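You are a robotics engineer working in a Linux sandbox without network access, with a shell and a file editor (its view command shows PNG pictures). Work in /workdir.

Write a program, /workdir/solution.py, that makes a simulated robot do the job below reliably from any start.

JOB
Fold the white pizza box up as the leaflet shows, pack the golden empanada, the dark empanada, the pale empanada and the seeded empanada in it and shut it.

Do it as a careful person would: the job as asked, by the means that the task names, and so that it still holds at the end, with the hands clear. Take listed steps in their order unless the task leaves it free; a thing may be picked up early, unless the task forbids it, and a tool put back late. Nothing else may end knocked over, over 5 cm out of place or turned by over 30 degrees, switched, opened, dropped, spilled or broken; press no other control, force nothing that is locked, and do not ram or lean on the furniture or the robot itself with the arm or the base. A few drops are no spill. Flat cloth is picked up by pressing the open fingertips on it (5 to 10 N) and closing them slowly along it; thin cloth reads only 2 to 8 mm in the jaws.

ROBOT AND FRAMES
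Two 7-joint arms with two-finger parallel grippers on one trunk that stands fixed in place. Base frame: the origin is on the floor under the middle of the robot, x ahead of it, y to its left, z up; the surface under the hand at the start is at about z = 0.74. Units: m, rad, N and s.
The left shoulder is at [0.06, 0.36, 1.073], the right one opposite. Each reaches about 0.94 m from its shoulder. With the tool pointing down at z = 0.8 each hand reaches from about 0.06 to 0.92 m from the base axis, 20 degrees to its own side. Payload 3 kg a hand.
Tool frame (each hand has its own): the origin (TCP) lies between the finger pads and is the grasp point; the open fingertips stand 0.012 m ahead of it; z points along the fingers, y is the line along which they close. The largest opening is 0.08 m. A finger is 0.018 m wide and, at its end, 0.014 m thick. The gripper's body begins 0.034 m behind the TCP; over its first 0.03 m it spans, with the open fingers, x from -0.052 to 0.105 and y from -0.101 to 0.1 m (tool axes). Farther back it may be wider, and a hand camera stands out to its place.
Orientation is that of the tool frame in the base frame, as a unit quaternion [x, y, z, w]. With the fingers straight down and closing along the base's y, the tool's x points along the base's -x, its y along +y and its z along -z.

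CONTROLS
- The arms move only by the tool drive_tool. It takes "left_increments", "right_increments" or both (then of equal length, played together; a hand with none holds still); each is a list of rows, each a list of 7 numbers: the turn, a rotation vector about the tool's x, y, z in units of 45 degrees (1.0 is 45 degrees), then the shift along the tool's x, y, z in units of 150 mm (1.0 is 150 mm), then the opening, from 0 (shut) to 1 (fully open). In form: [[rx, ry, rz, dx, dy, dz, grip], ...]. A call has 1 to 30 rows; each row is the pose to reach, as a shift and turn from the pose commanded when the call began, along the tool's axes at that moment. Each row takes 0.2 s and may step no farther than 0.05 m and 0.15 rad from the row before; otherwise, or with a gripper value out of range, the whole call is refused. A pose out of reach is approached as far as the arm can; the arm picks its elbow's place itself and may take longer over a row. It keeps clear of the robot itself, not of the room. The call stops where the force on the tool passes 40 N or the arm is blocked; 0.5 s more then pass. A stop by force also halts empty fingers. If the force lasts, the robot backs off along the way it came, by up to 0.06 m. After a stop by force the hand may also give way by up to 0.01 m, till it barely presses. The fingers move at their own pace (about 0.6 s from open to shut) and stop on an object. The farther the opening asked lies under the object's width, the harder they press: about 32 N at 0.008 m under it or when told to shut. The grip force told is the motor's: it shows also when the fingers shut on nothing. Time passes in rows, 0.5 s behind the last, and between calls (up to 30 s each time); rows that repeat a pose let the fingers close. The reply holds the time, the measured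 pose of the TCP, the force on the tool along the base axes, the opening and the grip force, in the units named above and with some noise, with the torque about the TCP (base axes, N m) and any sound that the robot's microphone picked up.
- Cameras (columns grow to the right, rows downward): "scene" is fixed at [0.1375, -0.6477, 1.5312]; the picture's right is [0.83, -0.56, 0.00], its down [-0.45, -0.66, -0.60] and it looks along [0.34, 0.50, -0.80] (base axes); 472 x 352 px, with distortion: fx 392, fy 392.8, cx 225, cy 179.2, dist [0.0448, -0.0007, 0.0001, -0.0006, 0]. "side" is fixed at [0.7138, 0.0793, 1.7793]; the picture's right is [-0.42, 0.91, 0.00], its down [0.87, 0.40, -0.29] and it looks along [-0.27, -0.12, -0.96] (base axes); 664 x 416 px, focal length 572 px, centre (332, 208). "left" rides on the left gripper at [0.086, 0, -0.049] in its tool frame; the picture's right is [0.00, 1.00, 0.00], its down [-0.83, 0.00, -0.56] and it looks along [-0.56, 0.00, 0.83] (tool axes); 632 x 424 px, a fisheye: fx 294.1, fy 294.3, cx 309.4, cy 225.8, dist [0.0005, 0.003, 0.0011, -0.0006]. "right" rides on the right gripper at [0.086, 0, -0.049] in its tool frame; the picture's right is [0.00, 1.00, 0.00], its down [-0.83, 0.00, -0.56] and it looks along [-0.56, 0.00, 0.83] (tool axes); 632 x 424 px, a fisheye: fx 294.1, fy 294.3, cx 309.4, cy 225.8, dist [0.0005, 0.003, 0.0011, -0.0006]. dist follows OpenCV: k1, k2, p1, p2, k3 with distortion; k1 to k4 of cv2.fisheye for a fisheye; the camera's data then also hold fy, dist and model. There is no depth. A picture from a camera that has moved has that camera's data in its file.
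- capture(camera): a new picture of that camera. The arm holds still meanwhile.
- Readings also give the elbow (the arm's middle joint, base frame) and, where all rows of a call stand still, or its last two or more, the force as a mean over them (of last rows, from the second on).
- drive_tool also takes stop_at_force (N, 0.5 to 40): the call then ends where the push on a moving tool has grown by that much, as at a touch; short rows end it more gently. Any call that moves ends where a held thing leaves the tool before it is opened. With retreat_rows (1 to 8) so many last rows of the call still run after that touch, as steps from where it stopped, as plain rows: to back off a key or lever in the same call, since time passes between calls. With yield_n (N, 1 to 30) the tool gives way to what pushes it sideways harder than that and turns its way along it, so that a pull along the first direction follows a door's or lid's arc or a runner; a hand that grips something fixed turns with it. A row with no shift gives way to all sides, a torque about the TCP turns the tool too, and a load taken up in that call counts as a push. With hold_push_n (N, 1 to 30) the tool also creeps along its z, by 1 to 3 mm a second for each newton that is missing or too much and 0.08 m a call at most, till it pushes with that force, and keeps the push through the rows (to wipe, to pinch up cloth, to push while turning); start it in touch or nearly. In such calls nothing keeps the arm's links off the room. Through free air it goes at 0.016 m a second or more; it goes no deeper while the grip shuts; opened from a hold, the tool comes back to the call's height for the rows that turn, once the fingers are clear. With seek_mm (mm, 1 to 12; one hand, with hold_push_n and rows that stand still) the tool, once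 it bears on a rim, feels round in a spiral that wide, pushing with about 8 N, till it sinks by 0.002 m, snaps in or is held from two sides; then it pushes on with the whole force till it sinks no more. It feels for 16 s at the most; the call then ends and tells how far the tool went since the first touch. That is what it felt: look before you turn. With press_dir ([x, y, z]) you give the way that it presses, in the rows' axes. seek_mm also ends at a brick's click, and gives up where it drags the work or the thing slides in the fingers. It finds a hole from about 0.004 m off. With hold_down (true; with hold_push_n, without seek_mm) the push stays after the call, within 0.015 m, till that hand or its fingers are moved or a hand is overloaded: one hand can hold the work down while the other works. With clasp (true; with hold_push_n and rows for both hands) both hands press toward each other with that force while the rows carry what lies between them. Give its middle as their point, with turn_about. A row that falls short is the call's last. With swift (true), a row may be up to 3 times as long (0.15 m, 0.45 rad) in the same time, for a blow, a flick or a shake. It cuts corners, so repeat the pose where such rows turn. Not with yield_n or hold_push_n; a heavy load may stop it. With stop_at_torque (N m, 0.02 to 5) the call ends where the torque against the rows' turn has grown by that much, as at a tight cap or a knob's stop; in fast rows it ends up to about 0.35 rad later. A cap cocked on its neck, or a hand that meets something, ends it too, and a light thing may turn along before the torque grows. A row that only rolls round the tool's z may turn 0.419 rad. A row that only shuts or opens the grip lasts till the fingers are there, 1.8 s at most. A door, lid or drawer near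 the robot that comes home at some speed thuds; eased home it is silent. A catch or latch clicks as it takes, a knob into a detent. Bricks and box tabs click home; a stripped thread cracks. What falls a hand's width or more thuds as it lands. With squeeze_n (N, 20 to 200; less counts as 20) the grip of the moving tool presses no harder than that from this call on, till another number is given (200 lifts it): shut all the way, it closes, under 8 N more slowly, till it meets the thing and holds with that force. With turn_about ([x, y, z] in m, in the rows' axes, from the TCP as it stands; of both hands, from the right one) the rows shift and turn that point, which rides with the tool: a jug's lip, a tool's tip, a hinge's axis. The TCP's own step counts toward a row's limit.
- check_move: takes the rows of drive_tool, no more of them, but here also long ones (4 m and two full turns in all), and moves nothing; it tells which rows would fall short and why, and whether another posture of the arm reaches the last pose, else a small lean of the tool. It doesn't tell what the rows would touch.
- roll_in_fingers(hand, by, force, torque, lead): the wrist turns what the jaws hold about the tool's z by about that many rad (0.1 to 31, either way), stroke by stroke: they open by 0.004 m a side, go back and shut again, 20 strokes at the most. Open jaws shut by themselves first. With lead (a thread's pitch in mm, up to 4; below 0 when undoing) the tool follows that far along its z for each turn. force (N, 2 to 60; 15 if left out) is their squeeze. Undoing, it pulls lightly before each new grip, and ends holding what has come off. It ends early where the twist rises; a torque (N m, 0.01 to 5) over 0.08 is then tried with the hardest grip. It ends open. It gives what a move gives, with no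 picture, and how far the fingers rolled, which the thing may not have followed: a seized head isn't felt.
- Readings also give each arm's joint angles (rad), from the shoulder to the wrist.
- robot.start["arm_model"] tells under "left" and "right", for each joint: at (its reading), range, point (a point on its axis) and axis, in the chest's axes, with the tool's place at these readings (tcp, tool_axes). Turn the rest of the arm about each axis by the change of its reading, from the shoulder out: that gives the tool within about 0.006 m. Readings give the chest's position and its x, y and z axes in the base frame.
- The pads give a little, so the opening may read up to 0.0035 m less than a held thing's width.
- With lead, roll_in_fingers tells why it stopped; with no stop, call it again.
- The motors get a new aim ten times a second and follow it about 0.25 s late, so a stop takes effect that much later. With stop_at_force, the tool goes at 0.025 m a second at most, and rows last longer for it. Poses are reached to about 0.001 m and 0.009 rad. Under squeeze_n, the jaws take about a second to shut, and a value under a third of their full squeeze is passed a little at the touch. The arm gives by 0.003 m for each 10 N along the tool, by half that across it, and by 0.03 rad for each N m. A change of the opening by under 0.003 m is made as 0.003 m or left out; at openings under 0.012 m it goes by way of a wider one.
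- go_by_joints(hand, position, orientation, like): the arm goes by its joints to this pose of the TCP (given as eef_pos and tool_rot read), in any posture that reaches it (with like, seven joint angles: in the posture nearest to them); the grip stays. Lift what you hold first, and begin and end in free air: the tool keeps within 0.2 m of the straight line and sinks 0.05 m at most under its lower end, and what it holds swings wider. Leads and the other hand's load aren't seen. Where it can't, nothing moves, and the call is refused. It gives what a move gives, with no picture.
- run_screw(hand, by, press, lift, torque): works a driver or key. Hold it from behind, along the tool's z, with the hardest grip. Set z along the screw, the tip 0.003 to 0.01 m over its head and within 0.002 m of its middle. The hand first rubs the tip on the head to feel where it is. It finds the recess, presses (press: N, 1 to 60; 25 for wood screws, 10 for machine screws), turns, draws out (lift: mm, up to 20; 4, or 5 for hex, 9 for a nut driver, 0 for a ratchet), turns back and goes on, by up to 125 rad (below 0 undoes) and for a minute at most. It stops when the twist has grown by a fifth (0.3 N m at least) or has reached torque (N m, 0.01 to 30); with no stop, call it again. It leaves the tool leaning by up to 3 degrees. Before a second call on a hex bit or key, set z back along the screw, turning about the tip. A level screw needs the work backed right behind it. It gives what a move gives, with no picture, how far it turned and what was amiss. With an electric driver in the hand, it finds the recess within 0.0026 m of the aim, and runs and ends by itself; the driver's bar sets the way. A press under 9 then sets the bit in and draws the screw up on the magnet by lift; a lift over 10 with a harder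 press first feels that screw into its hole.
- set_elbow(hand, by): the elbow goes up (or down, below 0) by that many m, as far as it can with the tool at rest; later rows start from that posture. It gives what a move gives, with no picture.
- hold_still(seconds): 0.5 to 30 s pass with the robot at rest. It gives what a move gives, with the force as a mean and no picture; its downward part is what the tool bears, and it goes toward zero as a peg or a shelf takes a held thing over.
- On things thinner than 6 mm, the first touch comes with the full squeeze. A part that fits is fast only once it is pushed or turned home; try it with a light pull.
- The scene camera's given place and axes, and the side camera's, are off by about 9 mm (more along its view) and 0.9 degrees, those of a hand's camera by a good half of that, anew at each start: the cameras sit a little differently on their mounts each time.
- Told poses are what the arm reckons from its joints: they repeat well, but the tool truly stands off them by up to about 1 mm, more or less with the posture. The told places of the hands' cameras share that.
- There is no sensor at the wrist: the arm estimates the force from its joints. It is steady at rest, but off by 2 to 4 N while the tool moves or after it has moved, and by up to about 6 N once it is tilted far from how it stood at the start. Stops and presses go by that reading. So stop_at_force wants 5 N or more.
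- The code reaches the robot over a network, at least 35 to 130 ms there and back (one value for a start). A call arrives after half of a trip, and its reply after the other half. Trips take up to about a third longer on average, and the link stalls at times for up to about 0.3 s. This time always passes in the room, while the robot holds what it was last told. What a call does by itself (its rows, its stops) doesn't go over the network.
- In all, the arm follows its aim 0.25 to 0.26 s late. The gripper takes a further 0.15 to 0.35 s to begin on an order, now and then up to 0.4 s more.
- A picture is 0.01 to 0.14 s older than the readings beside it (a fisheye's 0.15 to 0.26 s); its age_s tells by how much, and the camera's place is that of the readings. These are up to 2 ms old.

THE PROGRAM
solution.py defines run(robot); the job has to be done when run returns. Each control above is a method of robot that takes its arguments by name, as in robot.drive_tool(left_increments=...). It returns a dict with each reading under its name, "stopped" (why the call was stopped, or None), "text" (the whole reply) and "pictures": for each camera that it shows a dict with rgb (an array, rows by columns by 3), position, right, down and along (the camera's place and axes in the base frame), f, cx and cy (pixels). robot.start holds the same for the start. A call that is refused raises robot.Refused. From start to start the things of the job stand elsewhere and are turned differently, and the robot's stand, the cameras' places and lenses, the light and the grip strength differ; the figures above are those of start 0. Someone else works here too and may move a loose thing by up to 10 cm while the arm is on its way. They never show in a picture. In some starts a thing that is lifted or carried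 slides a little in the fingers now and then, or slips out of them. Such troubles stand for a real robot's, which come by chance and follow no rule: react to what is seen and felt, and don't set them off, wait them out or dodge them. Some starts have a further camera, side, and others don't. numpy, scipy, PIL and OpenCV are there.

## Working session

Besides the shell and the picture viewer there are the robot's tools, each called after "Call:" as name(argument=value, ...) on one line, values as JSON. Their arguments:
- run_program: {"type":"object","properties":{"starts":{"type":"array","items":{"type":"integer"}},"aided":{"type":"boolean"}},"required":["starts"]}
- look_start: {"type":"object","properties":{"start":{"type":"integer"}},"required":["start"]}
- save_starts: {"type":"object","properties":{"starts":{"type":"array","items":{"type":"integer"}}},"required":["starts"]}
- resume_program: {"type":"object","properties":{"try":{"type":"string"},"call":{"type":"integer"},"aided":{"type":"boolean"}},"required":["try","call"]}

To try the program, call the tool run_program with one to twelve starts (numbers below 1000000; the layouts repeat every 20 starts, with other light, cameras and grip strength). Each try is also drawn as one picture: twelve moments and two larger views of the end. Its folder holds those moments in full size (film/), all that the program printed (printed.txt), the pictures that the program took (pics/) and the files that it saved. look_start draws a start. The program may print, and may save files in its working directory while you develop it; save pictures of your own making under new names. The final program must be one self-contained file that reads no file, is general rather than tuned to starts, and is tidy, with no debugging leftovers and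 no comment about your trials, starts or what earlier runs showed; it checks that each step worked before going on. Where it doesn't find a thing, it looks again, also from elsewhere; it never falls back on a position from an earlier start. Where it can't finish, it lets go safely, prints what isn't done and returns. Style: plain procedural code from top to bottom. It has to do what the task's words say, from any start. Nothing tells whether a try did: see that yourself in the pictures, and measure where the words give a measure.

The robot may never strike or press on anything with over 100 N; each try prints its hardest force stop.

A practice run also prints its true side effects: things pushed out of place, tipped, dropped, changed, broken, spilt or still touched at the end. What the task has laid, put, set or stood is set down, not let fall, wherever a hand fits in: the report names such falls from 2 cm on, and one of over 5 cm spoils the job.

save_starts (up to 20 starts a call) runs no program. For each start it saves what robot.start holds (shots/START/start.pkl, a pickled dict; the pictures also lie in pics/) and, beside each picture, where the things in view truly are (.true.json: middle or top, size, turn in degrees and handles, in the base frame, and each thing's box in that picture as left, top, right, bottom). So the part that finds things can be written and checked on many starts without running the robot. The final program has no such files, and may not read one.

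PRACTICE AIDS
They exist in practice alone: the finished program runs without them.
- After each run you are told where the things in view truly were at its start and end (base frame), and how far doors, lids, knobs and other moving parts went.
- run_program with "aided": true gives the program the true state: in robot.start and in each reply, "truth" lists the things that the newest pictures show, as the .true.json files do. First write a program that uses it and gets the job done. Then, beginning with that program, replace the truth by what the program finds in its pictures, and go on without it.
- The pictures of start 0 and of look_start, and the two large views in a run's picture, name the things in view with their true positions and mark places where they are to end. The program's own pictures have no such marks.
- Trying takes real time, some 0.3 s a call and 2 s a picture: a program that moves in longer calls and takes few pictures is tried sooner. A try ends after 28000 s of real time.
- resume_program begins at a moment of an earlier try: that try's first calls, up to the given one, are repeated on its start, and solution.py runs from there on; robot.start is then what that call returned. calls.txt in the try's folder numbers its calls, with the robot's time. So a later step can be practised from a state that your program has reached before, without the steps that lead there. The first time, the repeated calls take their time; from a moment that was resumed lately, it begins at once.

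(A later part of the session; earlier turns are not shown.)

Call:
run_program(starts=[1], aided=true)

```text
start 1: the program ran to its end; ended at 22 s after 21 calls; force stops 0; side effects: none; picture: runs/006_start1/film.png
truly, at the start (base frame, m): white pizza box middle [0.455, -0.273, 0.741], turned 171.0 degrees; golden empanada middle [0.431, 0.119, 0.767], turned 117.0 degrees; white pizza box inside top [0.455, -0.275, 0.743], turned 171.0 degrees; dark empanada middle [0.499, 0.161, 0.767], turned 124.0 degrees; pale empanada middle [0.37, 0.224, 0.767], turned 126.0 degrees; seeded empanada middle [0.439, 0.263, 0.767], turned 119.0 degrees; white pizza box left side middle [0.581, -0.292, 0.741], turned to 0.0 degrees (shut 90.0, open 0.0); white pizza box left front ear middle [0.598, -0.176, 0.741], turned to -0.0 degrees (shut 90.0, open 0.0); leaflet middle [0.791, -0.179, 0.873], turned -92.0 degrees; white pizza box left back ear middle [0.563, -0.408, 0.741], turned to 0.0 degrees (shut 90.0, open 0.0); white pizza box front wall middle [0.473, -0.157, 0.741], turned to -0.0 degrees (shut 90.0, open 0.0); white pizza box wall top middle [0.477, -0.129, 0.741], turned to -0.0 degrees (shut 90.0, open 0.0); white pizza box inner wall middle [0.481, -0.101, 0.741], turned to -0.0 degrees (shut 90.0, open 0.0); white pizza box back wall middle [0.438, -0.389, 0.741], turned to -0.0 degrees (shut 90.0, open 0.0); serving board middle [0.438, 0.192, 0.747], turned 31.0 degrees; white pizza box right side middle [0.33, -0.254, 0.741], turned to 0.0 degrees (shut 90.0, open 0.0)
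truly, at the end (base frame, m): white pizza box middle [0.455, -0.273, 0.741], turned 171.0 degrees; golden empanada middle [0.431, 0.119, 0.767], turned 117.0 degrees; white pizza box inside top [0.455, -0.275, 0.743], turned 171.0 degrees; dark empanada middle [0.499, 0.161, 0.767], turned 124.0 degrees; pale empanada middle [0.37, 0.224, 0.767], turned 126.0 degrees; seeded empanada middle [0.439, 0.263, 0.767], turned 119.0 degrees; white pizza box front wall middle [0.473, -0.157, 0.741], turned to -0.0 degrees (shut 90.0, open 0.0); white pizza box left side middle [0.581, -0.292, 0.741], turned to 0.0 degrees (shut 90.0, open 0.0); white pizza box back wall middle [0.438, -0.389, 0.741], turned to -0.0 degrees (shut 90.0, open 0.0); white pizza box right side middle [0.33, -0.254, 0.741], turned to 0.0 degrees (shut 90.0, open 0.0); white pizza box wall top middle [0.477, -0.129, 0.741], turned to -0.0 degrees (shut 90.0, open 0.0); white pizza box left front ear middle [0.598, -0.176, 0.741], turned to -0.0 degrees (shut 90.0, open 0.0); white pizza box inner wall middle [0.481, -0.101, 0.741], turned to -0.0 degrees (shut 90.0, open 0.0); white pizza box right front ear middle [0.347, -0.138, 0.741], turned to -0.0 degrees (shut 90.0, open 0.0); white pizza box left back ear middle [0.563, -0.408, 0.741], turned to 0.0 degrees (shut 90.0, open 0.0); white pizza box right back ear middle [0.312, -0.37, 0.741], turned to 0.0 degrees (shut 90.0, open 0.0)
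truly, parts that move: white pizza box left side turns from 90 (shut) to 0 (open) degrees: 0 at the start, 0 to 0 on the way, 0 at the end; white pizza box left front ear turns from 90 (shut) to 0 (open) degrees: -0 at the start, -0 to -0 on the way, -0 at the end; white pizza box left back ear turns from 90 (shut) to 0 (open) degrees: 0 at the start, 0 to 0 on the way, 0 at the end; white pizza box front wall turns from 90 (shut) to 0 (open) degrees: -0 at the start, -0 to -0 on the way, -0 at the end; white pizza box wall top turns from 90 (shut) to 0 (open) degrees: -0 at the start, -0 to -0 on the way, -0 at the end; white pizza box inner wall turns from 90 (shut) to 0 (open) degrees: -0 at the start, -0 to -0 on the way, -0 at the end; white pizza box back wall turns from 90 (shut) to 0 (open) degrees: -0 at the start, -0 to -0 on the way, -0 at the end; white pizza box right side turns from 90 (shut) to 0 (open) degrees: 0 at the start, 0 to 0 on the way, 0 at the end
None [0.4393, -0.3511, 1.0388]
None [0.4925, -0.1781, 0.8783]
None [0.4735, -0.2967, 0.8795]
None [0.4533, -0.4245, 0.8791]
None [0.4341, -0.5437, 0.8795]
None [0.4551, -0.2861, 0.9388]
None [0.4627, -0.2629, 0.9392]
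```

```bash
cd /workdir; ls runs/006_start1; cat > dv.py <<'EOF'
import numpy as np, cv2, pickle, json
from scipy.spatial.transform import Rotation as Rot
np.set_printoptions(precision=4,suppress=True,linewidth=200)
def project(pic,P):
    d=np.asarray(P,float)-np.array(pic['position'])
    x,y,z=d@np.array(pic['right']),d@np.array(pic['down']),d@np.array(pic['along'])
    k=pic.get('dist')
    if pic.get('model')=='fisheye':
        r=np.hypot(x,y)+1e-12; t=np.arctan2(r,z); t2=t*t
        s=t*(1+t2*(k[0]+t2*(k[1]+t2*(k[2]+t2*k[3]))))/r
        u,v=x*s,y*s
    else:
        u,v=x/z,y/z
        if k is not None:
            r2=u*u+v*v; s=1+r2*(k[0]+r2*(k[1]+r2*k[4]))
            u,v=u*s+2*k[2]*u*v+k[3]*(r2+2*u*u),v*s+k[2]*(r2+2*v*v)+2*k[3]*u*v
    return np.stack([pic['cx']+pic['f']*u,pic['cy']+pic.get('fy',pic['f'])*v],-1)
def loadpic(path):
    p=json.load(open(path[:-4]+'.json')); p['rgb']=cv2.imread(path)[:,:,::-1].copy(); return p
EOF
python3 -c "
from dv import *
V=pickle.load(open('runs/006_start1/views.pkl','rb'))
c=np.array([0.455,-0.273,0.743]); B=Rot.from_euler('z',171,degrees=True).as_matrix()
def rect(p,y0,y1,s=0.0004):
    Y,X=np.meshgrid(np.arange(y0,y1,s),np.arange(-0.17,0.17,s))
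    P=c+np.stack([X,Y,0*X],-1)@B.T
    uv=project(p,P).astype(np.float32)
    return cv2.remap(p['rgb'],uv[...,0],uv[...,1],cv2.INTER_CUBIC)
im=np.hstack([rect(V[1][0],-0.22,-0.04),rect(V[2][0],-0.04,0.06),rect(V[3][0],0.06,0.2),rect(V[4][0],0.2,0.38)])
im=np.clip((im.astype(float)-110)*2.2,0,255).astype(np.uint8)
cv2.imwrite('v/a.png',im[:,:,::-1]); print(im.shape)
"
```

```text
calls.txt
film
film.png
pics
printed.txt
solution.py
views.pkl
(850, 1500, 3)
```

View /workdir/v/a.png

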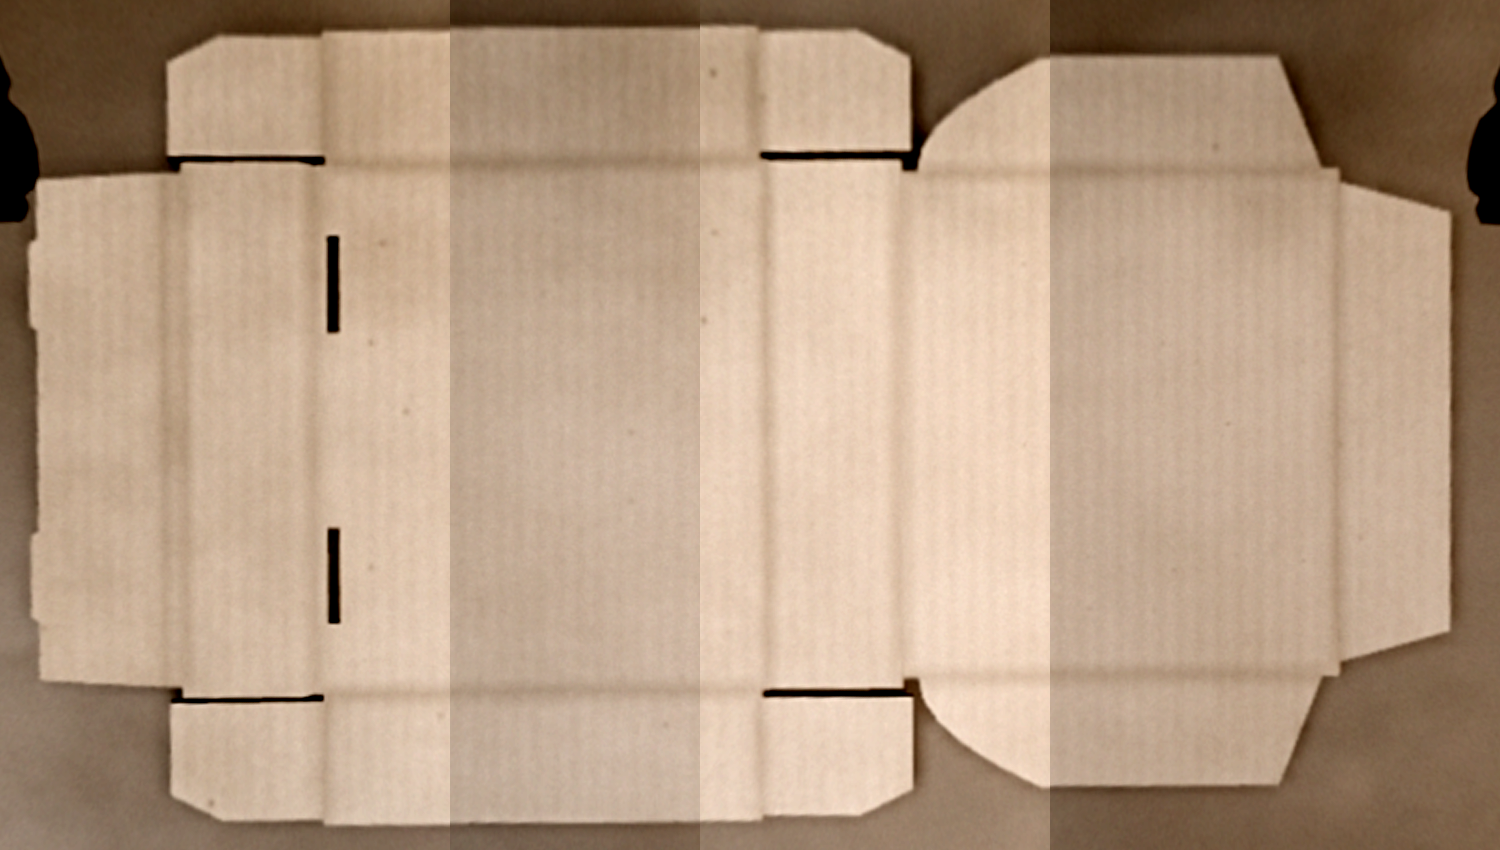

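```bash
cd /workdir; cat > lib0.py <<'EOF'
import numpy as np, cv2, pickle
from scipy.spatial.transform import Rotation as Rot
np.set_printoptions(precision=4,suppress=True,linewidth=200)
S={}
HANDS=('left','right')
def note(r):
    S['r']=r
    return r
def pose(h):
    r=S['r']; return np.array(r[h+'_eef_pos']),Rot.from_quat(r[h+'_tool_rot']).as_matrix()
def init(robot):
    S['robot']=robot; note(robot.start)
    S['cmd']={h:pose(h) for h in HANDS}
    S['g']={h:min(1,max(0,robot.start[h+'_width']/0.08)) for h in HANDS}
def frame(z,x):
    z=np.array(z,float); z/=np.linalg.norm(z); x=np.array(x,float); x-=z*(x@z); x/=np.linalg.norm(x)
    return np.c_[x,np.cross(z,x),z]
def rz(d): return Rot.from_euler('z',d,degrees=True).as_matrix()
def rx(d): return Rot.from_euler('x',d,degrees=True).as_matrix()
def ry(d): return Rot.from_euler('y',d,degrees=True).as_matrix()
def play(paths,step=0.04,**kw):
    """paths: hand -> list of (p,R,g) in base frame, same length."""
    dense={h:[] for h in paths}
    cur={h:S['cmd'][h]+(S['g'][h],) for h in paths}
    for i in range(len(next(iter(paths.values())))):
        n=1; tg={}
        for h in paths:
            p,R,g=paths[h][i]; p0,R0,g0=cur[h]
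            p=p0 if p is None else np.array(p,float); R=R0 if R is None else R; g=g0 if g is None else g
            tg[h]=(p,R,g)
            n=max(n,np.ceil(np.linalg.norm(p-p0)/step-1e-6),np.ceil(Rot.from_matrix(R0.T@R).magnitude()/0.14))
        for h in paths:
            p,R,g=tg[h]; p0,R0,g0=cur[h]; rv=Rot.from_matrix(R0.T@R).as_rotvec()
            for k in range(1,int(n)+1):
                dense[h].append((p0+(p-p0)*k/n,R0@Rot.from_rotvec(rv*k/n).as_matrix(),g))
            cur[h]=tg[h]
    N=len(next(iter(dense.values())))
    for a in range(0,N,30):
        args={}
        for h in paths:
            p0,R0=S['cmd'][h]
            args[h+'_increments']=[[float(v) for v in list(Rot.from_matrix(R0.T@R).as_rotvec()/(np.pi/4))+list(R0.T@(p-p0)/0.15)+[g]] for p,R,g in dense[h][a:a+30]]
        r=note(S['robot'].drive_tool(**args,**kw))
        for h in paths:
            p,R,g=dense[h][a:a+30][-1]
            S['g'][h]=g
            S['cmd'][h]=(p,R) if not (r['stopped'] or 'hold_push_n' in kw or 'yield_n' in kw) else pose(h)
        extra=[l for l in r['text'].split('\n') if not l.startswith(('time','left_','right_','chest','left joints','right joints'))]
        if extra: print('   !',extra)
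        if r['stopped']: break
    return r
def goto(h,p=None,R=None,g=None,**kw): return play({h:[(p,R,g)]},**kw)
def things(cam=None):
    r=S['robot'].capture(camera=cam) if cam else S['r']
    return {t['name'].replace('white pizza box','').strip() or 'box':t for t in r['truth']}
def setbox(T=None):
    T=T or things()
    b=T['box']; a=np.radians(b['yaw']); c=np.array(b['centre'][:2])
    M={'front wall':(0,-.0916),'right side':(.1015,0),'left side':(-.1015,0),'back wall':(0,.0916)}
    A=[(0,0)]+[M[k] for k in M if k in T]; Q=[c]+[T[k]['pivot'][:2] for k in M if k in T]
    A=np.array(A,float);Q=np.array(Q); A0=A-A.mean(0);Q0=Q-Q.mean(0)
    if len(A)>=4: a=np.arctan2((A0[:,0]*Q0[:,1]-A0[:,1]*Q0[:,0]).sum(),(A0*Q0).sum())
    B=rz(np.degrees(a)); c=Q.mean(0)-B[:2,:2]@A.mean(0)
    S['B']=B; S['c']=np.r_[c,0.74]
def P(x,y=None,z=None):
    return S['c']+S['B']@np.array(x if y is None else [x,y,z],float)
def inbox(p): return S['B'].T@(np.array(p)-S['c'])
def O(yaw=0,pitch=0,roll=0):
    """yaw: direction of camera in the box frame; pitch>0 leans the body toward the camera side; roll>0 leans the body toward tool +y."""
    return S['B']@rz(yaw)@np.diag([1.,-1,-1])@ry(-pitch)@rx(roll)
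def at(p,R,off=(0,0,0.012)): return P(p)-R@np.array(off,float)
SH={'left side':'LS','right side':'RS','left front ear':'LF','right front ear':'RF','left back ear':'LB','right back ear':'RB','front wall':'F','wall top':'T','inner wall':'I','back wall':'Bk','lid':'Lid','left lid wing':'LW','right lid wing':'RW','lid flap':'Fl'}
def show(tag='',cam=None):
    T=things(cam); r=S['r']
    s=' '.join(f"{SH[k]}={T[k]['now']:.0f}" for k in SH if k in T and abs(T[k]['now'])>0.4)
    b=T.get('box'); bs=''
    if b: bs=f"box{np.round(inbox(b['centre'])*1000).astype(int)} y{b['yaw']:.0f} t{b['tilt']}"
    hs=' '.join(f"{h[0].upper()}{np.round(inbox(pose(h)[0]+pose(h)[1][:,2]*0.012)*1000,1)}f{np.round(S['B'].T@r[h+'_ft_force']).astype(int)}" for h in HANDS)
    print(tag,s,bs,hs)
EOF
cat > exp.py <<'EOF'
def run(robot):
    init(robot)
    setbox(things('scene')); print(S['c'],S['B'][:,0])
    R=O(0)
    goto('right',at((0.17,0,0.05),R),R,g=0)
    goto('right',at((0.17,0,0.006),R))
    show('above')
    r=goto('right',at((0.17,0,-0.005),R),step=0.001,stop_at_force=5)
    show('touch')
    z0=inbox(pose('right')[0])[2]-0.012
    goto('right',at((0.17,0,0.001),R)); show('hover')
    goto('right',at((0.1525+0.009-0.002,0,0.001),R),step=0.003); show('edge')
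    for a in range(10,100,10):
        t=np.radians(a); L=0.049
        goto('right',at((0.1015+L*np.cos(t)+0.009,0,0.001+L*np.sin(t)),R),step=0.005); show(a)
EOF
cat lib0.py exp.py > solution.py
```

```text
(no output)
```

Call:
run_program(starts=[1], aided=true)

```text
start 1: the program ran to its end; ended at 19 s after 15 calls; force stops 0; side effects: none; picture: runs/007_start1/film.png
truly, at the start (base frame, m): white pizza box middle [0.455, -0.273, 0.741], turned 171.0 degrees; golden empanada middle [0.431, 0.119, 0.767], turned 117.0 degrees; white pizza box inside top [0.455, -0.275, 0.743], turned 171.0 degrees; dark empanada middle [0.499, 0.161, 0.767], turned 124.0 degrees; pale empanada middle [0.37, 0.224, 0.767], turned 126.0 degrees; seeded empanada middle [0.439, 0.263, 0.767], turned 119.0 degrees; white pizza box left side middle [0.581, -0.292, 0.741], turned to 0.0 degrees (shut 90.0, open 0.0); white pizza box left front ear middle [0.598, -0.176, 0.741], turned to -0.0 degrees (shut 90.0, open 0.0); leaflet middle [0.791, -0.179, 0.873], turned -92.0 degrees; white pizza box left back ear middle [0.563, -0.408, 0.741], turned to 0.0 degrees (shut 90.0, open 0.0); white pizza box front wall middle [0.473, -0.157, 0.741], turned to -0.0 degrees (shut 90.0, open 0.0); white pizza box wall top middle [0.477, -0.129, 0.741], turned to -0.0 degrees (shut 90.0, open 0.0); white pizza box inner wall middle [0.481, -0.101, 0.741], turned to -0.0 degrees (shut 90.0, open 0.0); white pizza box back wall middle [0.438, -0.389, 0.741], turned to -0.0 degrees (shut 90.0, open 0.0); serving board middle [0.438, 0.192, 0.747], turned 31.0 degrees; white pizza box right side middle [0.33, -0.254, 0.741], turned to 0.0 degrees (shut 90.0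, open 0.0)
truly, at the end (base frame, m): white pizza box middle [0.458, -0.274, 0.742], turned 171.0 degrees; golden empanada middle [0.431, 0.119, 0.767], turned 117.0 degrees; white pizza box inside top [0.457, -0.276, 0.743], turned 171.0 degrees; dark empanada middle [0.499, 0.161, 0.767], turned 124.0 degrees; pale empanada middle [0.37, 0.224, 0.767], turned 126.0 degrees; seeded empanada middle [0.439, 0.263, 0.767], turned 119.0 degrees; white pizza box right side middle [0.332, -0.255, 0.742], turned to -0.0 degrees (shut 90.0, open 0.0); white pizza box right back ear middle [0.314, -0.37, 0.742], turned to 0.0 degrees (shut 90.0, open 0.0); white pizza box right front ear middle [0.35, -0.138, 0.742], turned to 0.0 degrees (shut 90.0, open 0.0); white pizza box back wall middle [0.44, -0.39, 0.742], turned to -0.0 degrees (shut 90.0, open 0.0); white pizza box front wall middle [0.476, -0.158, 0.742], turned to 0.0 degrees (shut 90.0, open 0.0); white pizza box wall top middle [0.48, -0.13, 0.742], turned to -0.0 degrees (shut 90.0, open 0.0); white pizza box inner wall middle [0.485, -0.102, 0.742], turned to -0.0 degrees (shut 90.0, open 0.0); white pizza box right lid wing middle [0.306, -0.486, 0.742], turned to 0.0 degrees (shut 90.0, open 0.0); white pizza box left side middle [0.583, -0.294, 0.742], turned to 0.0 degrees (shut 90.0, open 0.0); white pizza box lid middle [0.422, -0.501, 0.742], turned to 0.0 degrees (shut 90.0, open 0.0)
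truly, parts that move: white pizza box left side turns from 90 (shut) to 0 (open) degrees: 0 at the start, 0 to 0 on the way, 0 at the end; white pizza box left front ear turns from 90 (shut) to 0 (open) degrees: -0 at the start, -0 to -0 on the way, -0 at the end; white pizza box left back ear turns from 90 (shut) to 0 (open) degrees: 0 at the start, 0 to 0 on the way, 0 at the end; white pizza box front wall turns from 90 (shut) to 0 (open) degrees: -0 at the start, -0 to -0 on the way, 0 at the end; white pizza box wall top turns from 90 (shut) to 0 (open) degrees: -0 at the start, -0 to -0 on the way, -0 at the end; white pizza box inner wall turns from 90 (shut) to 0 (open) degrees: -0 at the start, -0 to -0 on the way, -0 at the end; white pizza box back wall turns from 90 (shut) to 0 (open) degrees: -0 at the start, -0 to -0 on the way, -0 at the end; white pizza box right side turns from 90 (shut) to 0 (open) degrees: 0 at the start, 0 to 0 on the way, -0 at the end
[ 0.4554 -0.2734  0.74  ] [-0.9887  0.1502  0.    ]
above  box[0 0 1] y171 t0 L[ -50.1 -580.9  294.2]f[-1  2  1] R[170.1   0.6   5.7]f[0 0 1]
   ! ["stopped in row 8 (right hand): the force on the tool changed by as much as was asked; the commanded pose now lies on the row's line, as far along as the tool got"]
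touch  box[0 0 1] y171 t0 L[ -50.1 -581.1  294.1]f[-1  2  1] R[170.5   0.5   0.4]f[2 1 1]
hover  box[0 0 1] y171 t0 L[ -50.1 -581.1  294.1]f[-1  2  1] R[170.1  -0.5   0.4]f[2 2 2]
edge  box[-3  0  2] y171 t0 L[ -50.1 -581.1  294.1]f[-1  1  1] R[159.   -0.8   1.2]f[2 0 0]
10  box[-3  0  2] y171 t0 L[ -50.1 -581.1  294.1]f[-1  1  1] R[158.7  -0.1   8.7]f[ 0  0 -1]
20  box[-3  0  2] y171 t0 L[ -49.9 -581.2  294.1]f[-1  1  1] R[156.4  -0.4  17.9]f[0 2 0]
30  box[-3  0  2] y171 t0 L[ -50.  -581.2  294.1]f[-1  1  1] R[153.   -0.5  25.4]f[2 1 0]
40  box[-3  0  2] y171 t0 L[ -50.1 -581.1  294.1]f[-1  1  1] R[148.5  -0.8  32.1]f[1 1 0]
50  box[-3  0  2] y171 t0 L[ -50.  -581.1  294.1]f[-1  1  1] R[141.8   0.   38.4]f[0 2 0]
60  box[-3  0  2] y171 t0 L[ -50.1 -581.1  294.1]f[-1  2  1] R[134.7  -0.6  42.8]f[0 2 0]
70  box[-3  0  2] y171 t0 L[ -50.  -581.2  294.1]f[-1  1  1] R[127.2  -0.4  46.6]f[ 1  0 -2]
80  box[-3  0  2] y171 t0 L[ -50.  -581.1  294.1]f[0 1 1] R[118.7   0.2  48.7]f[ 2  3 -2]
90  box[-3  0  2] y171 t0 L[ -50.  -581.1  294.1]f[0 2 1] R[110.5  -0.2  49.4]f[1 1 1]
```

```bash
cd /workdir; cat > exp.py <<'EOF'
def run(robot):
    init(robot)
    setbox(things('scene')); print(S['c'],S['B'][:,0])
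    R=O(0)
    goto('right',at((0.17,0.02,0.15),R),R,g=0)
    RL=O(-90)
    goto('left',at((-0.07,-0.03,0.15),RL),RL,g=1)
    goto('left',at((-0.07,-0.03,0.006),RL))
    r=goto('left',None,hold_push_n=10,hold_down=True) if 0 else play({'left':[(None,None,None)]*8},hold_push_n=10,hold_down=True)
    show('hold')
    goto('right',at((0.17,0.0,0.006),R))
    goto('right',at((0.17,0,0.0005),R)); show('hover')
    goto('right',at((0.1525+0.009-0.002,0,0.0005),R),step=0.003); show('edge')
    L=0.048
    for a in (5,10,20,30,45,60,75,90):
        t=np.radians(a)
        goto('right',at((0.1015+L*np.cos(t)+0.009,0,0.0005+(L-0.008*min(1,a/60))*np.sin(t)),R),step=0.005); show(a)
    for x in (0.1115,0.10,0.09,0.08):
        goto('right',at((x,0,0.035),R),step=0.005); show(f'push {x}')
        goto('right',at((0.17,0,0.035),R),step=0.02); show('rel')
        robot.hold_still(seconds=5); note(robot.hold_still(seconds=0.5)); show('rel5s')
    robot.capture(camera='right');robot.capture(camera='left')
EOF
cat lib0.py exp.py > solution.py
```

```text
(no output)
```

Call:
run_program(starts=[1], aided=true)

```text
start 1: the program ran to its end; ended at 67 s after 34 calls; force stops 0; side effects: empanada box is still touched; empanada box left side is still touched; picture: runs/008_start1/film.png
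truly, at the start (base frame, m): white pizza box middle [0.455, -0.273, 0.741], turned 171.0 degrees; golden empanada middle [0.431, 0.119, 0.767], turned 117.0 degrees; white pizza box inside top [0.455, -0.275, 0.743], turned 171.0 degrees; dark empanada middle [0.499, 0.161, 0.767], turned 124.0 degrees; pale empanada middle [0.37, 0.224, 0.767], turned 126.0 degrees; seeded empanada middle [0.439, 0.263, 0.767], turned 119.0 degrees; white pizza box left side middle [0.581, -0.292, 0.741], turned to 0.0 degrees (shut 90.0, open 0.0); white pizza box left front ear middle [0.598, -0.176, 0.741], turned to -0.0 degrees (shut 90.0, open 0.0); leaflet middle [0.791, -0.179, 0.873], turned -92.0 degrees; white pizza box left back ear middle [0.563, -0.408, 0.741], turned to 0.0 degrees (shut 90.0, open 0.0); white pizza box front wall middle [0.473, -0.157, 0.741], turned to -0.0 degrees (shut 90.0, open 0.0); white pizza box wall top middle [0.477, -0.129, 0.741], turned to -0.0 degrees (shut 90.0, open 0.0); white pizza box inner wall middle [0.481, -0.101, 0.741], turned to -0.0 degrees (shut 90.0, open 0.0); white pizza box back wall middle [0.438, -0.389, 0.741], turned to -0.0 degrees (shut 90.0, open 0.0); serving board middle [0.438, 0.192, 0.747], turned 31.0 degrees; white pizza box right side middle [0.33, -0.254, 0.741], turned to 0.0 degrees (shut 90.0, open 0.0)
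truly, at the end (base frame, m): white pizza box middle [0.456, -0.274, 0.741], turned 171.0 degrees; golden empanada middle [0.431, 0.119, 0.767], turned 117.0 degrees; white pizza box inside top [0.455, -0.276, 0.743], turned 171.0 degrees; dark empanada middle [0.499, 0.161, 0.767], turned 124.0 degrees; pale empanada middle [0.37, 0.224, 0.767], turned 126.0 degrees; seeded empanada middle [0.439, 0.263, 0.767], turned 119.0 degrees; white pizza box left side middle [0.581, -0.293, 0.741], turned to -0.0 degrees (shut 90.0, open 0.0); white pizza box left front ear middle [0.599, -0.177, 0.742], turned to 0.0 degrees (shut 90.0, open 0.0); white pizza box right side middle [0.33, -0.255, 0.741], turned to 0.0 degrees (shut 90.0, open 0.0); white pizza box front wall middle [0.473, -0.158, 0.741], turned to 0.0 degrees (shut 90.0, open 0.0); white pizza box wall top middle [0.477, -0.129, 0.742], turned to -0.0 degrees (shut 90.0, open 0.0); white pizza box left back ear middle [0.564, -0.408, 0.742], turned to 0.0 degrees (shut 90.0, open 0.0); white pizza box right front ear middle [0.348, -0.139, 0.742], turned to 0.0 degrees (shut 90.0, open 0.0); white pizza box right back ear middle [0.313, -0.37, 0.742], turned to 0.0 degrees (shut 90.0, open 0.0); white pizza box inner wall middle [0.482, -0.101, 0.741], turned to 0.0 degrees (shut 90.0, open 0.0); white pizza box back wall middle [0.438, -0.39, 0.741], turned to 0.0 degrees (shut 90.0, open 0.0)
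truly, parts that move: white pizza box left side turns from 90 (shut) to 0 (open) degrees: 0 at the start, 0 to 0 on the way, -0 at the end; white pizza box left front ear turns from 90 (shut) to 0 (open) degrees: -0 at the start, -0 to -0 on the way, 0 at the end; white pizza box left back ear turns from 90 (shut) to 0 (open) degrees: 0 at the start, 0 to 0 on the way, 0 at the end; white pizza box front wall turns from 90 (shut) to 0 (open) degrees: -0 at the start, -0 to -0 on the way, 0 at the end; white pizza box wall top turns from 90 (shut) to 0 (open) degrees: -0 at the start, -0 to -0 on the way, -0 at the end; white pizza box inner wall turns from 90 (shut) to 0 (open) degrees: -0 at the start, -0 to -0 on the way, 0 at the end; white pizza box back wall turns from 90 (shut) to 0 (open) degrees: -0 at the start, -0 to -0 on the way, 0 at the end; white pizza box right side turns from 90 (shut) to 0 (open) degrees: 0 at the start, 0 to 0 on the way, 0 at the end
2.2  11.8]f[-2  1  1]
20  box[0 1 1] y171 t0 L[-70.7 -29.6   3.1]f[ 1  1 10] R[145.2  -2.1  18.9]f[ 1 -1  0]
30  box[0 1 1] y171 t0 L[-70.7 -29.6   3.1]f[ 1  1 10] R[142.3  -2.6  25.8]f[ 3 -1 -2]
45  box[0 1 1] y171 t0 L[-70.7 -29.6   3.1]f[ 1  1 10] R[134.2  -2.9  33.7]f[1 0 2]
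   ! ['right hand out of reach, approached as far as the arm can: row 1 (row 1: the arm would meet the other arm; short by 0.004 m and 0.0 rad)']
60  box[0 1 1] y171 t0 L[-70.7 -29.5   3.1]f[ 1  1 10] R[134.3  -2.5  33.7]f[1 0 2]
   ! ['right hand out of reach, approached as far as the arm can: row 1 (row 1: the arm would meet the other arm; short by 0.004 m and 0.0 rad)']
75  box[0 1 1] y171 t0 L[-70.7 -29.5   3.1]f[ 0  1 10] R[134.3  -2.5  33.7]f[1 0 2]
   ! ['right hand out of reach, approached as far as the arm can: row 1 (row 1: the arm would meet the other arm; short by 0.004 m and 0.0 rad)']
90  box[0 1 1] y171 t0 L[-70.7 -29.5   3.1]f[ 0  1 10] R[134.3  -2.5  33.7]f[1 0 2]
push 0.1115  box[0 1 1] y171 t0 L[-70.7 -29.5   3.1]f[ 0  1 10] R[135.2  -2.9  27.7]f[-1  2  2]
rel  box[0 1 1] y171 t0 L[-70.7 -29.5   3.1]f[ 0  0 10] R[193.3  -1.8  28.4]f[0 0 1]
rel5s  box[0 1 1] y171 t0 L[-70.7 -29.5   3.1]f[ 0  1 10] R[193.6  -1.8  28.6]f[0 0 1]
   ! ['right hand out of reach, approached as far as the arm can: row 13 (row 13: the arm would meet the other arm; short by 0.004 m and 0.0 rad)']
push 0.1  box[0 1 1] y171 t0 L[-70.7 -29.4   3.1]f[ 0  1 10] R[133.2  -2.4  28.2]f[1 3 0]
rel  box[-1  1  1] y171 t0 L[-70.8 -29.3   3.1]f[ 3  0 12] R[202.8  -2.2  28.3]f[-1 -1  1]
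rel5s  box[-1  1  1] y171 t0 L[-70.8 -29.4   3.1]f[ 1  1 10] R[202.9  -2.2  28.4]f[0 0 1]
   ! ['right hand out of reach, approached as far as the arm can: row 15 (row 15: the arm would meet the other arm; short by 0.005 m and 0.0 rad)']
push 0.09  box[-1  1  1] y171 t0 L[-70.8 -29.4   3.1]f[ 1  1 10] R[133.1  -2.4  28. ]f[ 0  2 -1]
rel  box[-1  1  1] y171 t0 L[-70.8 -29.3   3.1]f[ 0  1 10] R[213.8  -1.8  28.3]f[0 2 0]
rel5s  box[-1  1  1] y171 t0 L[-70.8 -29.3   3.1]f[ 0  1 10] R[213.4  -1.8  28.1]f[0 1 0]
   ! ['right hand out of reach, approached as far as the arm can: row 16 (row 16: the arm would meet the other arm; short by 0.005 m and 0.0 rad)']
push 0.08  box[-1  1  1] y171 t0 L[-70.8 -29.3   3.1]f[0 2 9] R[138.1  -2.4  27.9]f[ 0  0 -1]
rel  box[-1  1  1] y171 t0 L[-70.8 -29.3   3.1]f[ 1  0 10] R[228.   -2.3  28.4]f[0 1 0]
rel5s  box[-1  1  1] y171 t0 L[-70.8 -29.2   3.1]f[ 1  1 10] R[227.8  -2.   28.3]f[0 1 0]
```

```bash
cd /workdir; head -12 runs/008_start1/printed.txt; cat runs/008_start1/calls.txt | head -12
```

```text
[ 0.4554 -0.2734  0.74  ] [-0.9887  0.1502  0.    ]
   ! ['right hand out of reach, approached as far as the arm can: row 8 (row 8: joint 2, 4 at its end (1 is at the shoulder); short by 0.012 m and 0.0 rad)']
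hold  box[0 1 1] y171 t0 L[-70.7 -29.6   3.1]f[ 1  1 10] R[159.1  17.2 153.2]f[0 1 0]
hover  box[0 1 1] y171 t0 L[-70.7 -29.6   3.1]f[ 1  1 10] R[160.4  -2.    3.5]f[0 1 1]
edge  box[0 1 1] y171 t0 L[-70.7 -29.6   3.1]f[ 0  1 10] R[149.7  -2.4   3.9]f[1 1 0]
5  box[0 1 1] y171 t0 L[-70.7 -29.6   3.1]f[ 0  1 10] R[148.8  -1.7   7.4]f[1 0 0]
10  box[0 1 1] y171 t0 L[-70.7 -29.6   3.1]f[ 1  1 10] R[147.4  -2.2  11.8]f[-2  1  1]
20  box[0 1 1] y171 t0 L[-70.7 -29.6   3.1]f[ 1  1 10] R[145.2  -2.1  18.9]f[ 1 -1  0]
30  box[0 1 1] y171 t0 L[-70.7 -29.6   3.1]f[ 1  1 10] R[142.3  -2.6  25.8]f[ 3 -1 -2]
45  box[0 1 1] y171 t0 L[-70.7 -29.6   3.1]f[ 1  1 10] R[134.2  -2.9  33.7]f[1 0 2]
   ! ['right hand out of reach, approached as far as the arm can: row 1 (row 1: the arm would meet the other arm; short by 0.004 m and 0.0 rad)']
60  box[0 1 1] y171 t0 L[-70.7 -29.5   3.1]f[ 1  1 10] R[134.3  -2.5  33.7]f[1 0 2]
1 0.1 s capture
2 3.9 s drive_tool
3 7.5 s drive_tool
4 8.9 s drive_tool
5 11.1 s drive_tool
6 12.5 s drive_tool
7 13.2 s drive_tool
8 14.6 s drive_tool
9 15.3 s drive_tool
10 16.1 s drive_tool
11 17.0 s drive_tool
12 18.0 s drive_tool
```

View /workdir/runs/008_start1/film/04_26s.png

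```text
The path /workdir/runs/008_start1/film/04_26s.png does not exist. Please provide a valid path.
```

```bash
cd /workdir; python3 - <<'EOF'
s=open('lib0.py').read()
s=s.replace("if not (r['stopped'] or 'hold_push_n'","if not (r['stopped'] or 'out of reach' in r['text'] or 'hold_push_n'")
s=s.replace("if extra: print('   !',extra)","if extra: print('   !',' '.join(extra).replace('out of reach, approached as far as the arm can','OOR')[:170])")
open('lib0.py','w').write(s)
EOF
cat > exp.py <<'EOF'
def run(robot):
    init(robot)
    setbox(things('scene')); print(S['c'],S['B'][:,0])
    R=O(0); RH=O(90,20)
    play({'left':[(at((0.17,-0.04,0.15),R),R,0)],'right':[(at((0.0,0.11,0.15),RH),RH,1)]})
    goto('right',at((0,0.11,0.008),RH))
    play({'right':[(None,None,None)]*10},hold_push_n=15,hold_down=True)
    show('hold')
    y=-0.04
    goto('left',at((0.17,y,0.006),R))
    goto('left',at((0.17,y,0.0005),R)); show('hover')
    goto('left',at((0.1525+0.009-0.003,y,0.0005),R),step=0.003); show('edge')
    L=0.048
    for a in (5,10,20,30,45,60,75,90):
        t=np.radians(a)
        goto('left',at((0.1015+L*np.cos(t)+0.009,y,0.0005+(L-0.008*min(1,a/60))*np.sin(t)),R),step=0.005); show(a)
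    for x in (0.1115,0.10,0.09,0.08):
        goto('left',at((x,y,0.035),R),step=0.005); show(f'push {x}')
        goto('left',at((0.17,y,0.035),R),step=0.02); show('rel')
        note(robot.hold_still(seconds=5)); show('rel5s')
    robot.capture(camera='right');robot.capture(camera='left')
EOF
cat lib0.py exp.py > solution.py
```

```text
(no output)
```

Call:
run_program(starts=[18], aided=true)

```text
start 18: the program ran to its end; ended at 62 s after 29 calls; force stops 0; side effects: empanada box back is still touched; picture: runs/009_start18/film.png
truly, at the start (base frame, m): white pizza box middle [0.542, -0.082, 0.741], turned 177.0 degrees; golden empanada middle [0.73, 0.349, 0.767], turned -169.0 degrees; white pizza box inside top [0.542, -0.084, 0.743], turned 177.0 degrees; dark empanada middle [0.708, 0.426, 0.767], turned -162.0 degrees; pale empanada middle [0.613, 0.318, 0.767], turned -160.0 degrees; seeded empanada middle [0.594, 0.396, 0.767], turned -167.0 degrees; serving board middle [0.661, 0.375, 0.747], turned 105.0 degrees; white pizza box left side middle [0.669, -0.088, 0.741], turned to 0.0 degrees (shut 90.0, open 0.0); white pizza box back wall middle [0.537, -0.199, 0.741], turned to -0.0 degrees (shut 90.0, open 0.0); white pizza box left back ear middle [0.663, -0.205, 0.741], turned to 0.0 degrees (shut 90.0, open 0.0); white pizza box front wall middle [0.548, 0.035, 0.741], turned to -0.0 degrees (shut 90.0, open 0.0); white pizza box left front ear middle [0.675, 0.029, 0.741], turned to -0.0 degrees (shut 90.0, open 0.0); white pizza box wall top middle [0.549, 0.064, 0.741], turned to -0.0 degrees (shut 90.0, open 0.0); white pizza box right side middle [0.415, -0.076, 0.741], turned to 0.0 degrees (shut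 90.0, open 0.0); white pizza box right back ear middle [0.41, -0.192, 0.741], turned to 0.0 degrees (shut 90.0, open 0.0); white pizza box inner wall middle [0.551, 0.092, 0.741], turned to -0.0 degrees (shut 90.0, open 0.0)
truly, at the end (base frame, m): white pizza box middle [0.544, -0.081, 0.741], turned 177.0 degrees; golden empanada middle [0.73, 0.349, 0.767], turned -169.0 degrees; white pizza box inside top [0.544, -0.083, 0.743], turned 177.0 degrees; dark empanada middle [0.708, 0.426, 0.767], turned -162.0 degrees; pale empanada middle [0.613, 0.318, 0.767], turned -160.0 degrees; seeded empanada middle [0.594, 0.396, 0.767], turned -167.0 degrees; white pizza box back wall middle [0.538, -0.199, 0.741], turned to -0.0 degrees (shut 90.0, open 0.0); white pizza box right side middle [0.417, -0.075, 0.742], turned to 0.5 degrees (shut 90.0, open 0.0); white pizza box right front ear middle [0.423, 0.043, 0.742], turned to 0.0 degrees (shut 90.0, open 0.0); white pizza box lid middle [0.532, -0.31, 0.741], turned to 0.0 degrees (shut 90.0, open 0.0); white pizza box left back ear middle [0.664, -0.205, 0.742], turned to 0.1 degrees (shut 90.0, open 0.0); white pizza box right back ear middle [0.411, -0.191, 0.742], turned to 0.1 degrees (shut 90.0, open 0.0); white pizza box left lid wing middle [0.648, -0.32, 0.742], turned to 0.0 degrees (shut 90.0, open 0.0); white pizza box right lid wing middle [0.415, -0.308, 0.742], turned to 0.0 degrees (shut 90.0, open 0.0); white pizza box left side middle [0.671, -0.088, 0.742], turned to 0.0 degrees (shut 90.0, open 0.0); white pizza box front wall middle [0.55, 0.036, 0.742], turned to -0.0 degrees (shut 90.0, open 0.0)
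truly, parts that move: white pizza box left side turns from 90 (shut) to 0 (open) degrees: 0 at the start, 0 to 0 on the way, 0 at the end; white pizza box back wall turns from 90 (shut) to 0 (open) degrees: -0 at the start, -0 to -0 on the way, -0 at the end; white pizza box left back ear turns from 90 (shut) to 0 (open) degrees: 0 at the start, 0 to 0.1 on the way, 0.1 at the end; white pizza box front wall turns from 90 (shut) to 0 (open) degrees: -0 at the start, -0 to -0 on the way, -0 at the end; white pizza box left front ear turns from 90 (shut) to 0 (open) degrees: -0 at the start, -0 to -0 on the way, -0 at the end; white pizza box wall top turns from 90 (shut) to 0 (open) degrees: -0 at the start, -0 to -0 on the way, 0 at the end; white pizza box right side turns from 90 (shut) to 0 (open) degrees: 0 at the start, 0 to 0.5 on the way, 0.5 at the end; white pizza box right back ear turns from 90 (shut) to 0 (open) degrees: 0 at the start, 0 to 0.1 on the way, 0.1 at the end
[ 0.5424 -0.0818  0.74  ] [-0.9988  0.0492  0.    ]
hold  box[-1  0  1] y177 t0 L[169.9 -41.4 150.2]f[-1 -1  0] R[ -0.3 108.9   6.1]f[ 2  5 13]
hover  box[-1  0  1] y177 t0 L[170.7 -39.7   1.4]f[-1 -1  0] R[ -0.4 108.8   6.1]f[ 3  5 13]
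edge  box[-2 -1  1] y177 t0 L[159.9 -39.9   0.7]f[4 0 0] R[ -1.  108.7   6. ]f[ 0  4 13]
5 RS=0 box[-2 -1  2] y177 t0 L[158.5 -39.7   5.2]f[ 1 -1  0] R[ -1.1 108.7   6. ]f[ 0  2 14]
10 RS=0 box[-2 -1  2] y177 t0 L[158.5 -39.8   8.4]f[0 0 0] R[ -1.1 108.7   6. ]f[ 1  3 15]
20 RS=0 box[-2 -1  1] y177 t0 L[155.8 -40.1  16.3]f[ 1 -1 -1] R[ -1.1 108.7   6. ]f[ 1  3 15]
30 RS=0 box[-2 -1  1] y177 t0 L[152.8 -39.6  22.4]f[ 1 -1  0] R[ -1.1 108.7   6. ]f[ 1  3 15]
45 RS=0 box[-2 -1  1] y177 t0 L[144.8 -39.8  30. ]f[ 1 -1  0] R[ -1.1 108.7   6. ]f[ 1  3 15]
60 RS=0 box[-2 -1  1] y177 t0 L[135.  -39.8  35.3]f[ 1  0 -1] R[ -1.1 108.7   6. ]f[ 1  3 15]
75 RS=0 box[-2 -1  1] y177 t0 L[123.5 -39.5  39.6]f[ 1 -1  0] R[ -1.1 108.7   6. ]f[ 1  3 16]
90 RS=0 box[-2 -1  1] y177 t0 L[110.5 -39.8  41.3]f[ 1 -1  1] R[ -1.1 108.7   6. ]f[ 1  3 15]
push 0.1115 RS=0 box[-2 -1  1] y177 t0 L[111.8 -39.5  35.5]f[0 0 1] R[ -1.1 108.7   6. ]f[ 1  3 16]
rel RS=0 box[-2 -1  1] y177 t0 L[170.7 -39.8  35.2]f[0 0 0] R[ -1.1 108.7   6. ]f[ 1  3 15]
rel5s RS=0 box[-2 -1  1] y177 t0 L[170.6 -39.6  35.1]f[0 0 0] R[ -1.1 108.7   6. ]f[ 1  3 15]
push 0.1 RS=0 box[-2 -1  1] y177 t0 L[100.2 -39.9  35.6]f[ 0 -1  0] R[ -1.1 108.7   6. ]f[ 1  3 15]
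rel RS=0 box[-2 -1  1] y177 t0 L[170.6 -39.6  35.7]f[-1 -1  0] R[ -1.1 108.7   6. ]f[ 0  3 15]
rel5s RS=0 box[-2 -1  1] y177 t0 L[170.6 -39.5  35.5]f[-1 -1  0] R[ -1.1 108.7   6. ]f[ 1  3 15]
push 0.09 RS=0 box[-2 -1  1] y177 t0 L[ 90.9 -40.   35.4]f[1 0 0] R[ -1.1 108.7   6. ]f[ 1  3 15]
rel RS=0 box[-2 -1  1] y177 t0 L[170.1 -40.1  35.7]f[ 0 -1 -1] R[ -1.1 108.7   6. ]f[ 1  3 15]
rel5s RS=0 box[-2 -1  1] y177 t0 L[170.1 -39.9  35.6]f[ 1 -1  0] R[ -1.1 108.7   6. ]f[ 1  3 15]
push 0.08 RS=0 box[-2 -1  1] y177 t0 L[ 80.2 -39.5  35.5]f[ 1  0 -1] R[ -1.2 108.7   6. ]f[ 0  3 15]
rel RS=0 box[-2 -1  1] y177 t0 L[170.6 -39.4  35.3]f[0 0 0] R[ -1.2 108.7   6. ]f[ 1  3 15]
rel5s RS=0 box[-2 -1  1] y177 t0 L[170.6 -39.6  34.9]f[-1 -1  0] R[ -1.2 108.7   6. ]f[ 1  3 15]
```

```bash
cd /workdir; cat $(ls -d runs/* | tail -1)/printed.txt | head -16
```

```text
[ 0.5424 -0.0818  0.74  ] [-0.9988  0.0492  0.    ]
hold  box[-1  0  1] y177 t0 L[169.9 -41.4 150.2]f[-1 -1  0] R[ -0.3 108.9   6.1]f[ 2  5 13]
hover  box[-1  0  1] y177 t0 L[170.7 -39.7   1.4]f[-1 -1  0] R[ -0.4 108.8   6.1]f[ 3  5 13]
edge  box[-2 -1  1] y177 t0 L[159.9 -39.9   0.7]f[4 0 0] R[ -1.  108.7   6. ]f[ 0  4 13]
5 RS=0 box[-2 -1  2] y177 t0 L[158.5 -39.7   5.2]f[ 1 -1  0] R[ -1.1 108.7   6. ]f[ 0  2 14]
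10 RS=0 box[-2 -1  2] y177 t0 L[158.5 -39.8   8.4]f[0 0 0] R[ -1.1 108.7   6. ]f[ 1  3 15]
20 RS=0 box[-2 -1  1] y177 t0 L[155.8 -40.1  16.3]f[ 1 -1 -1] R[ -1.1 108.7   6. ]f[ 1  3 15]
30 RS=0 box[-2 -1  1] y177 t0 L[152.8 -39.6  22.4]f[ 1 -1  0] R[ -1.1 108.7   6. ]f[ 1  3 15]
45 RS=0 box[-2 -1  1] y177 t0 L[144.8 -39.8  30. ]f[ 1 -1  0] R[ -1.1 108.7   6. ]f[ 1  3 15]
60 RS=0 box[-2 -1  1] y177 t0 L[135.  -39.8  35.3]f[ 1  0 -1] R[ -1.1 108.7   6. ]f[ 1  3 15]
75 RS=0 box[-2 -1  1] y177 t0 L[123.5 -39.5  39.6]f[ 1 -1  0] R[ -1.1 108.7   6. ]f[ 1  3 16]
90 RS=0 box[-2 -1  1] y177 t0 L[110.5 -39.8  41.3]f[ 1 -1  1] R[ -1.1 108.7   6. ]f[ 1  3 15]
push 0.1115 RS=0 box[-2 -1  1] y177 t0 L[111.8 -39.5  35.5]f[0 0 1] R[ -1.1 108.7   6. ]f[ 1  3 16]
rel RS=0 box[-2 -1  1] y177 t0 L[170.7 -39.8  35.2]f[0 0 0] R[ -1.1 108.7   6. ]f[ 1  3 15]
rel5s RS=0 box[-2 -1  1] y177 t0 L[170.6 -39.6  35.1]f[0 0 0] R[ -1.1 108.7   6. ]f[ 1  3 15]
push 0.1 RS=0 box[-2 -1  1] y177 t0 L[100.2 -39.9  35.6]f[ 0 -1  0] R[ -1.1 108.7   6. ]f[ 1  3 15]
```

```bash
cd /workdir; python3 - <<'EOF'
s=open('lib0.py').read()
s=s.replace("""{T[k]['now']:.0f}" for k in SH if k in T and abs(T[k]['now'])>0.4)""","""{T[k]['now']:.0f}" for k in SH if k in T and abs(T[k]['now'])>0.9)""")
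s=s.replace("def show(tag='',cam=None):","def show(tag='',cam=None,hands=HANDS):").replace("""astype(int)}" for h in HANDS)""","""astype(int)}" for h in hands)""")
open('lib0.py','w').write(s)
EOF
cat > exp.py <<'EOF'
def run(robot):
    init(robot)
    setbox(things('scene')); print(S['c'],S['B'][:,0])
    R=O(0); RH=O(90,25)
    play({'left':[(at((0.17,-0.04,0.15),R),R,0)],'right':[(at((0.0,0.08,0.15),RH),RH,1)]})
    goto('right',at((0,0.08,0.008),RH))
    play({'right':[(None,None,None)]*10},hold_push_n=25,hold_down=True)
    show('hold')
    y=-0.05; Lh=('left',)
    for name,R,g,off,F in [('side',O(0),0,(-0.009,0,0.012),10),('back',O(-90),0,(0,0.014,0.012),10),('pad',O(-90,0,-4),1,(0,-0.04,0.012),6),('pad',O(-90,0,-4),1,(0,-0.04,0.012),12)]:
        setbox()
        goto('left',at((0.158,y,0.06),R,off),R,g)
        goto('left',at((0.158,y,0.006),R,off))
        goto('left',at((0.158,y,0.0003),R,off)); show(name+' hover',hands=Lh)
        d=R.T@S['B']@np.array([-1.,0,0])
        play({'left':[(None,None,None)]*8},hold_push_n=F,press_dir=list(d)); show('press',hands=Lh)
        for k in range(4):
            p=S['cmd']['left'][0]
            play({'left':[(p+[0,0,0.004],None,None)]},step=0.0007,hold_push_n=F,press_dir=list(d)); show(k,hands=Lh)
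            if things()['right side']['now']<2: break
        goto('left',S['cmd']['left'][0]+S['B']@[0.02,0,0]); show('rel',hands=Lh)
        goto('left',S['cmd']['left'][0]+[0,0,0.05])
        if things()['right side']['now']>3: break
EOF
cat lib0.py exp.py > solution.py
```

```text
(no output)
```

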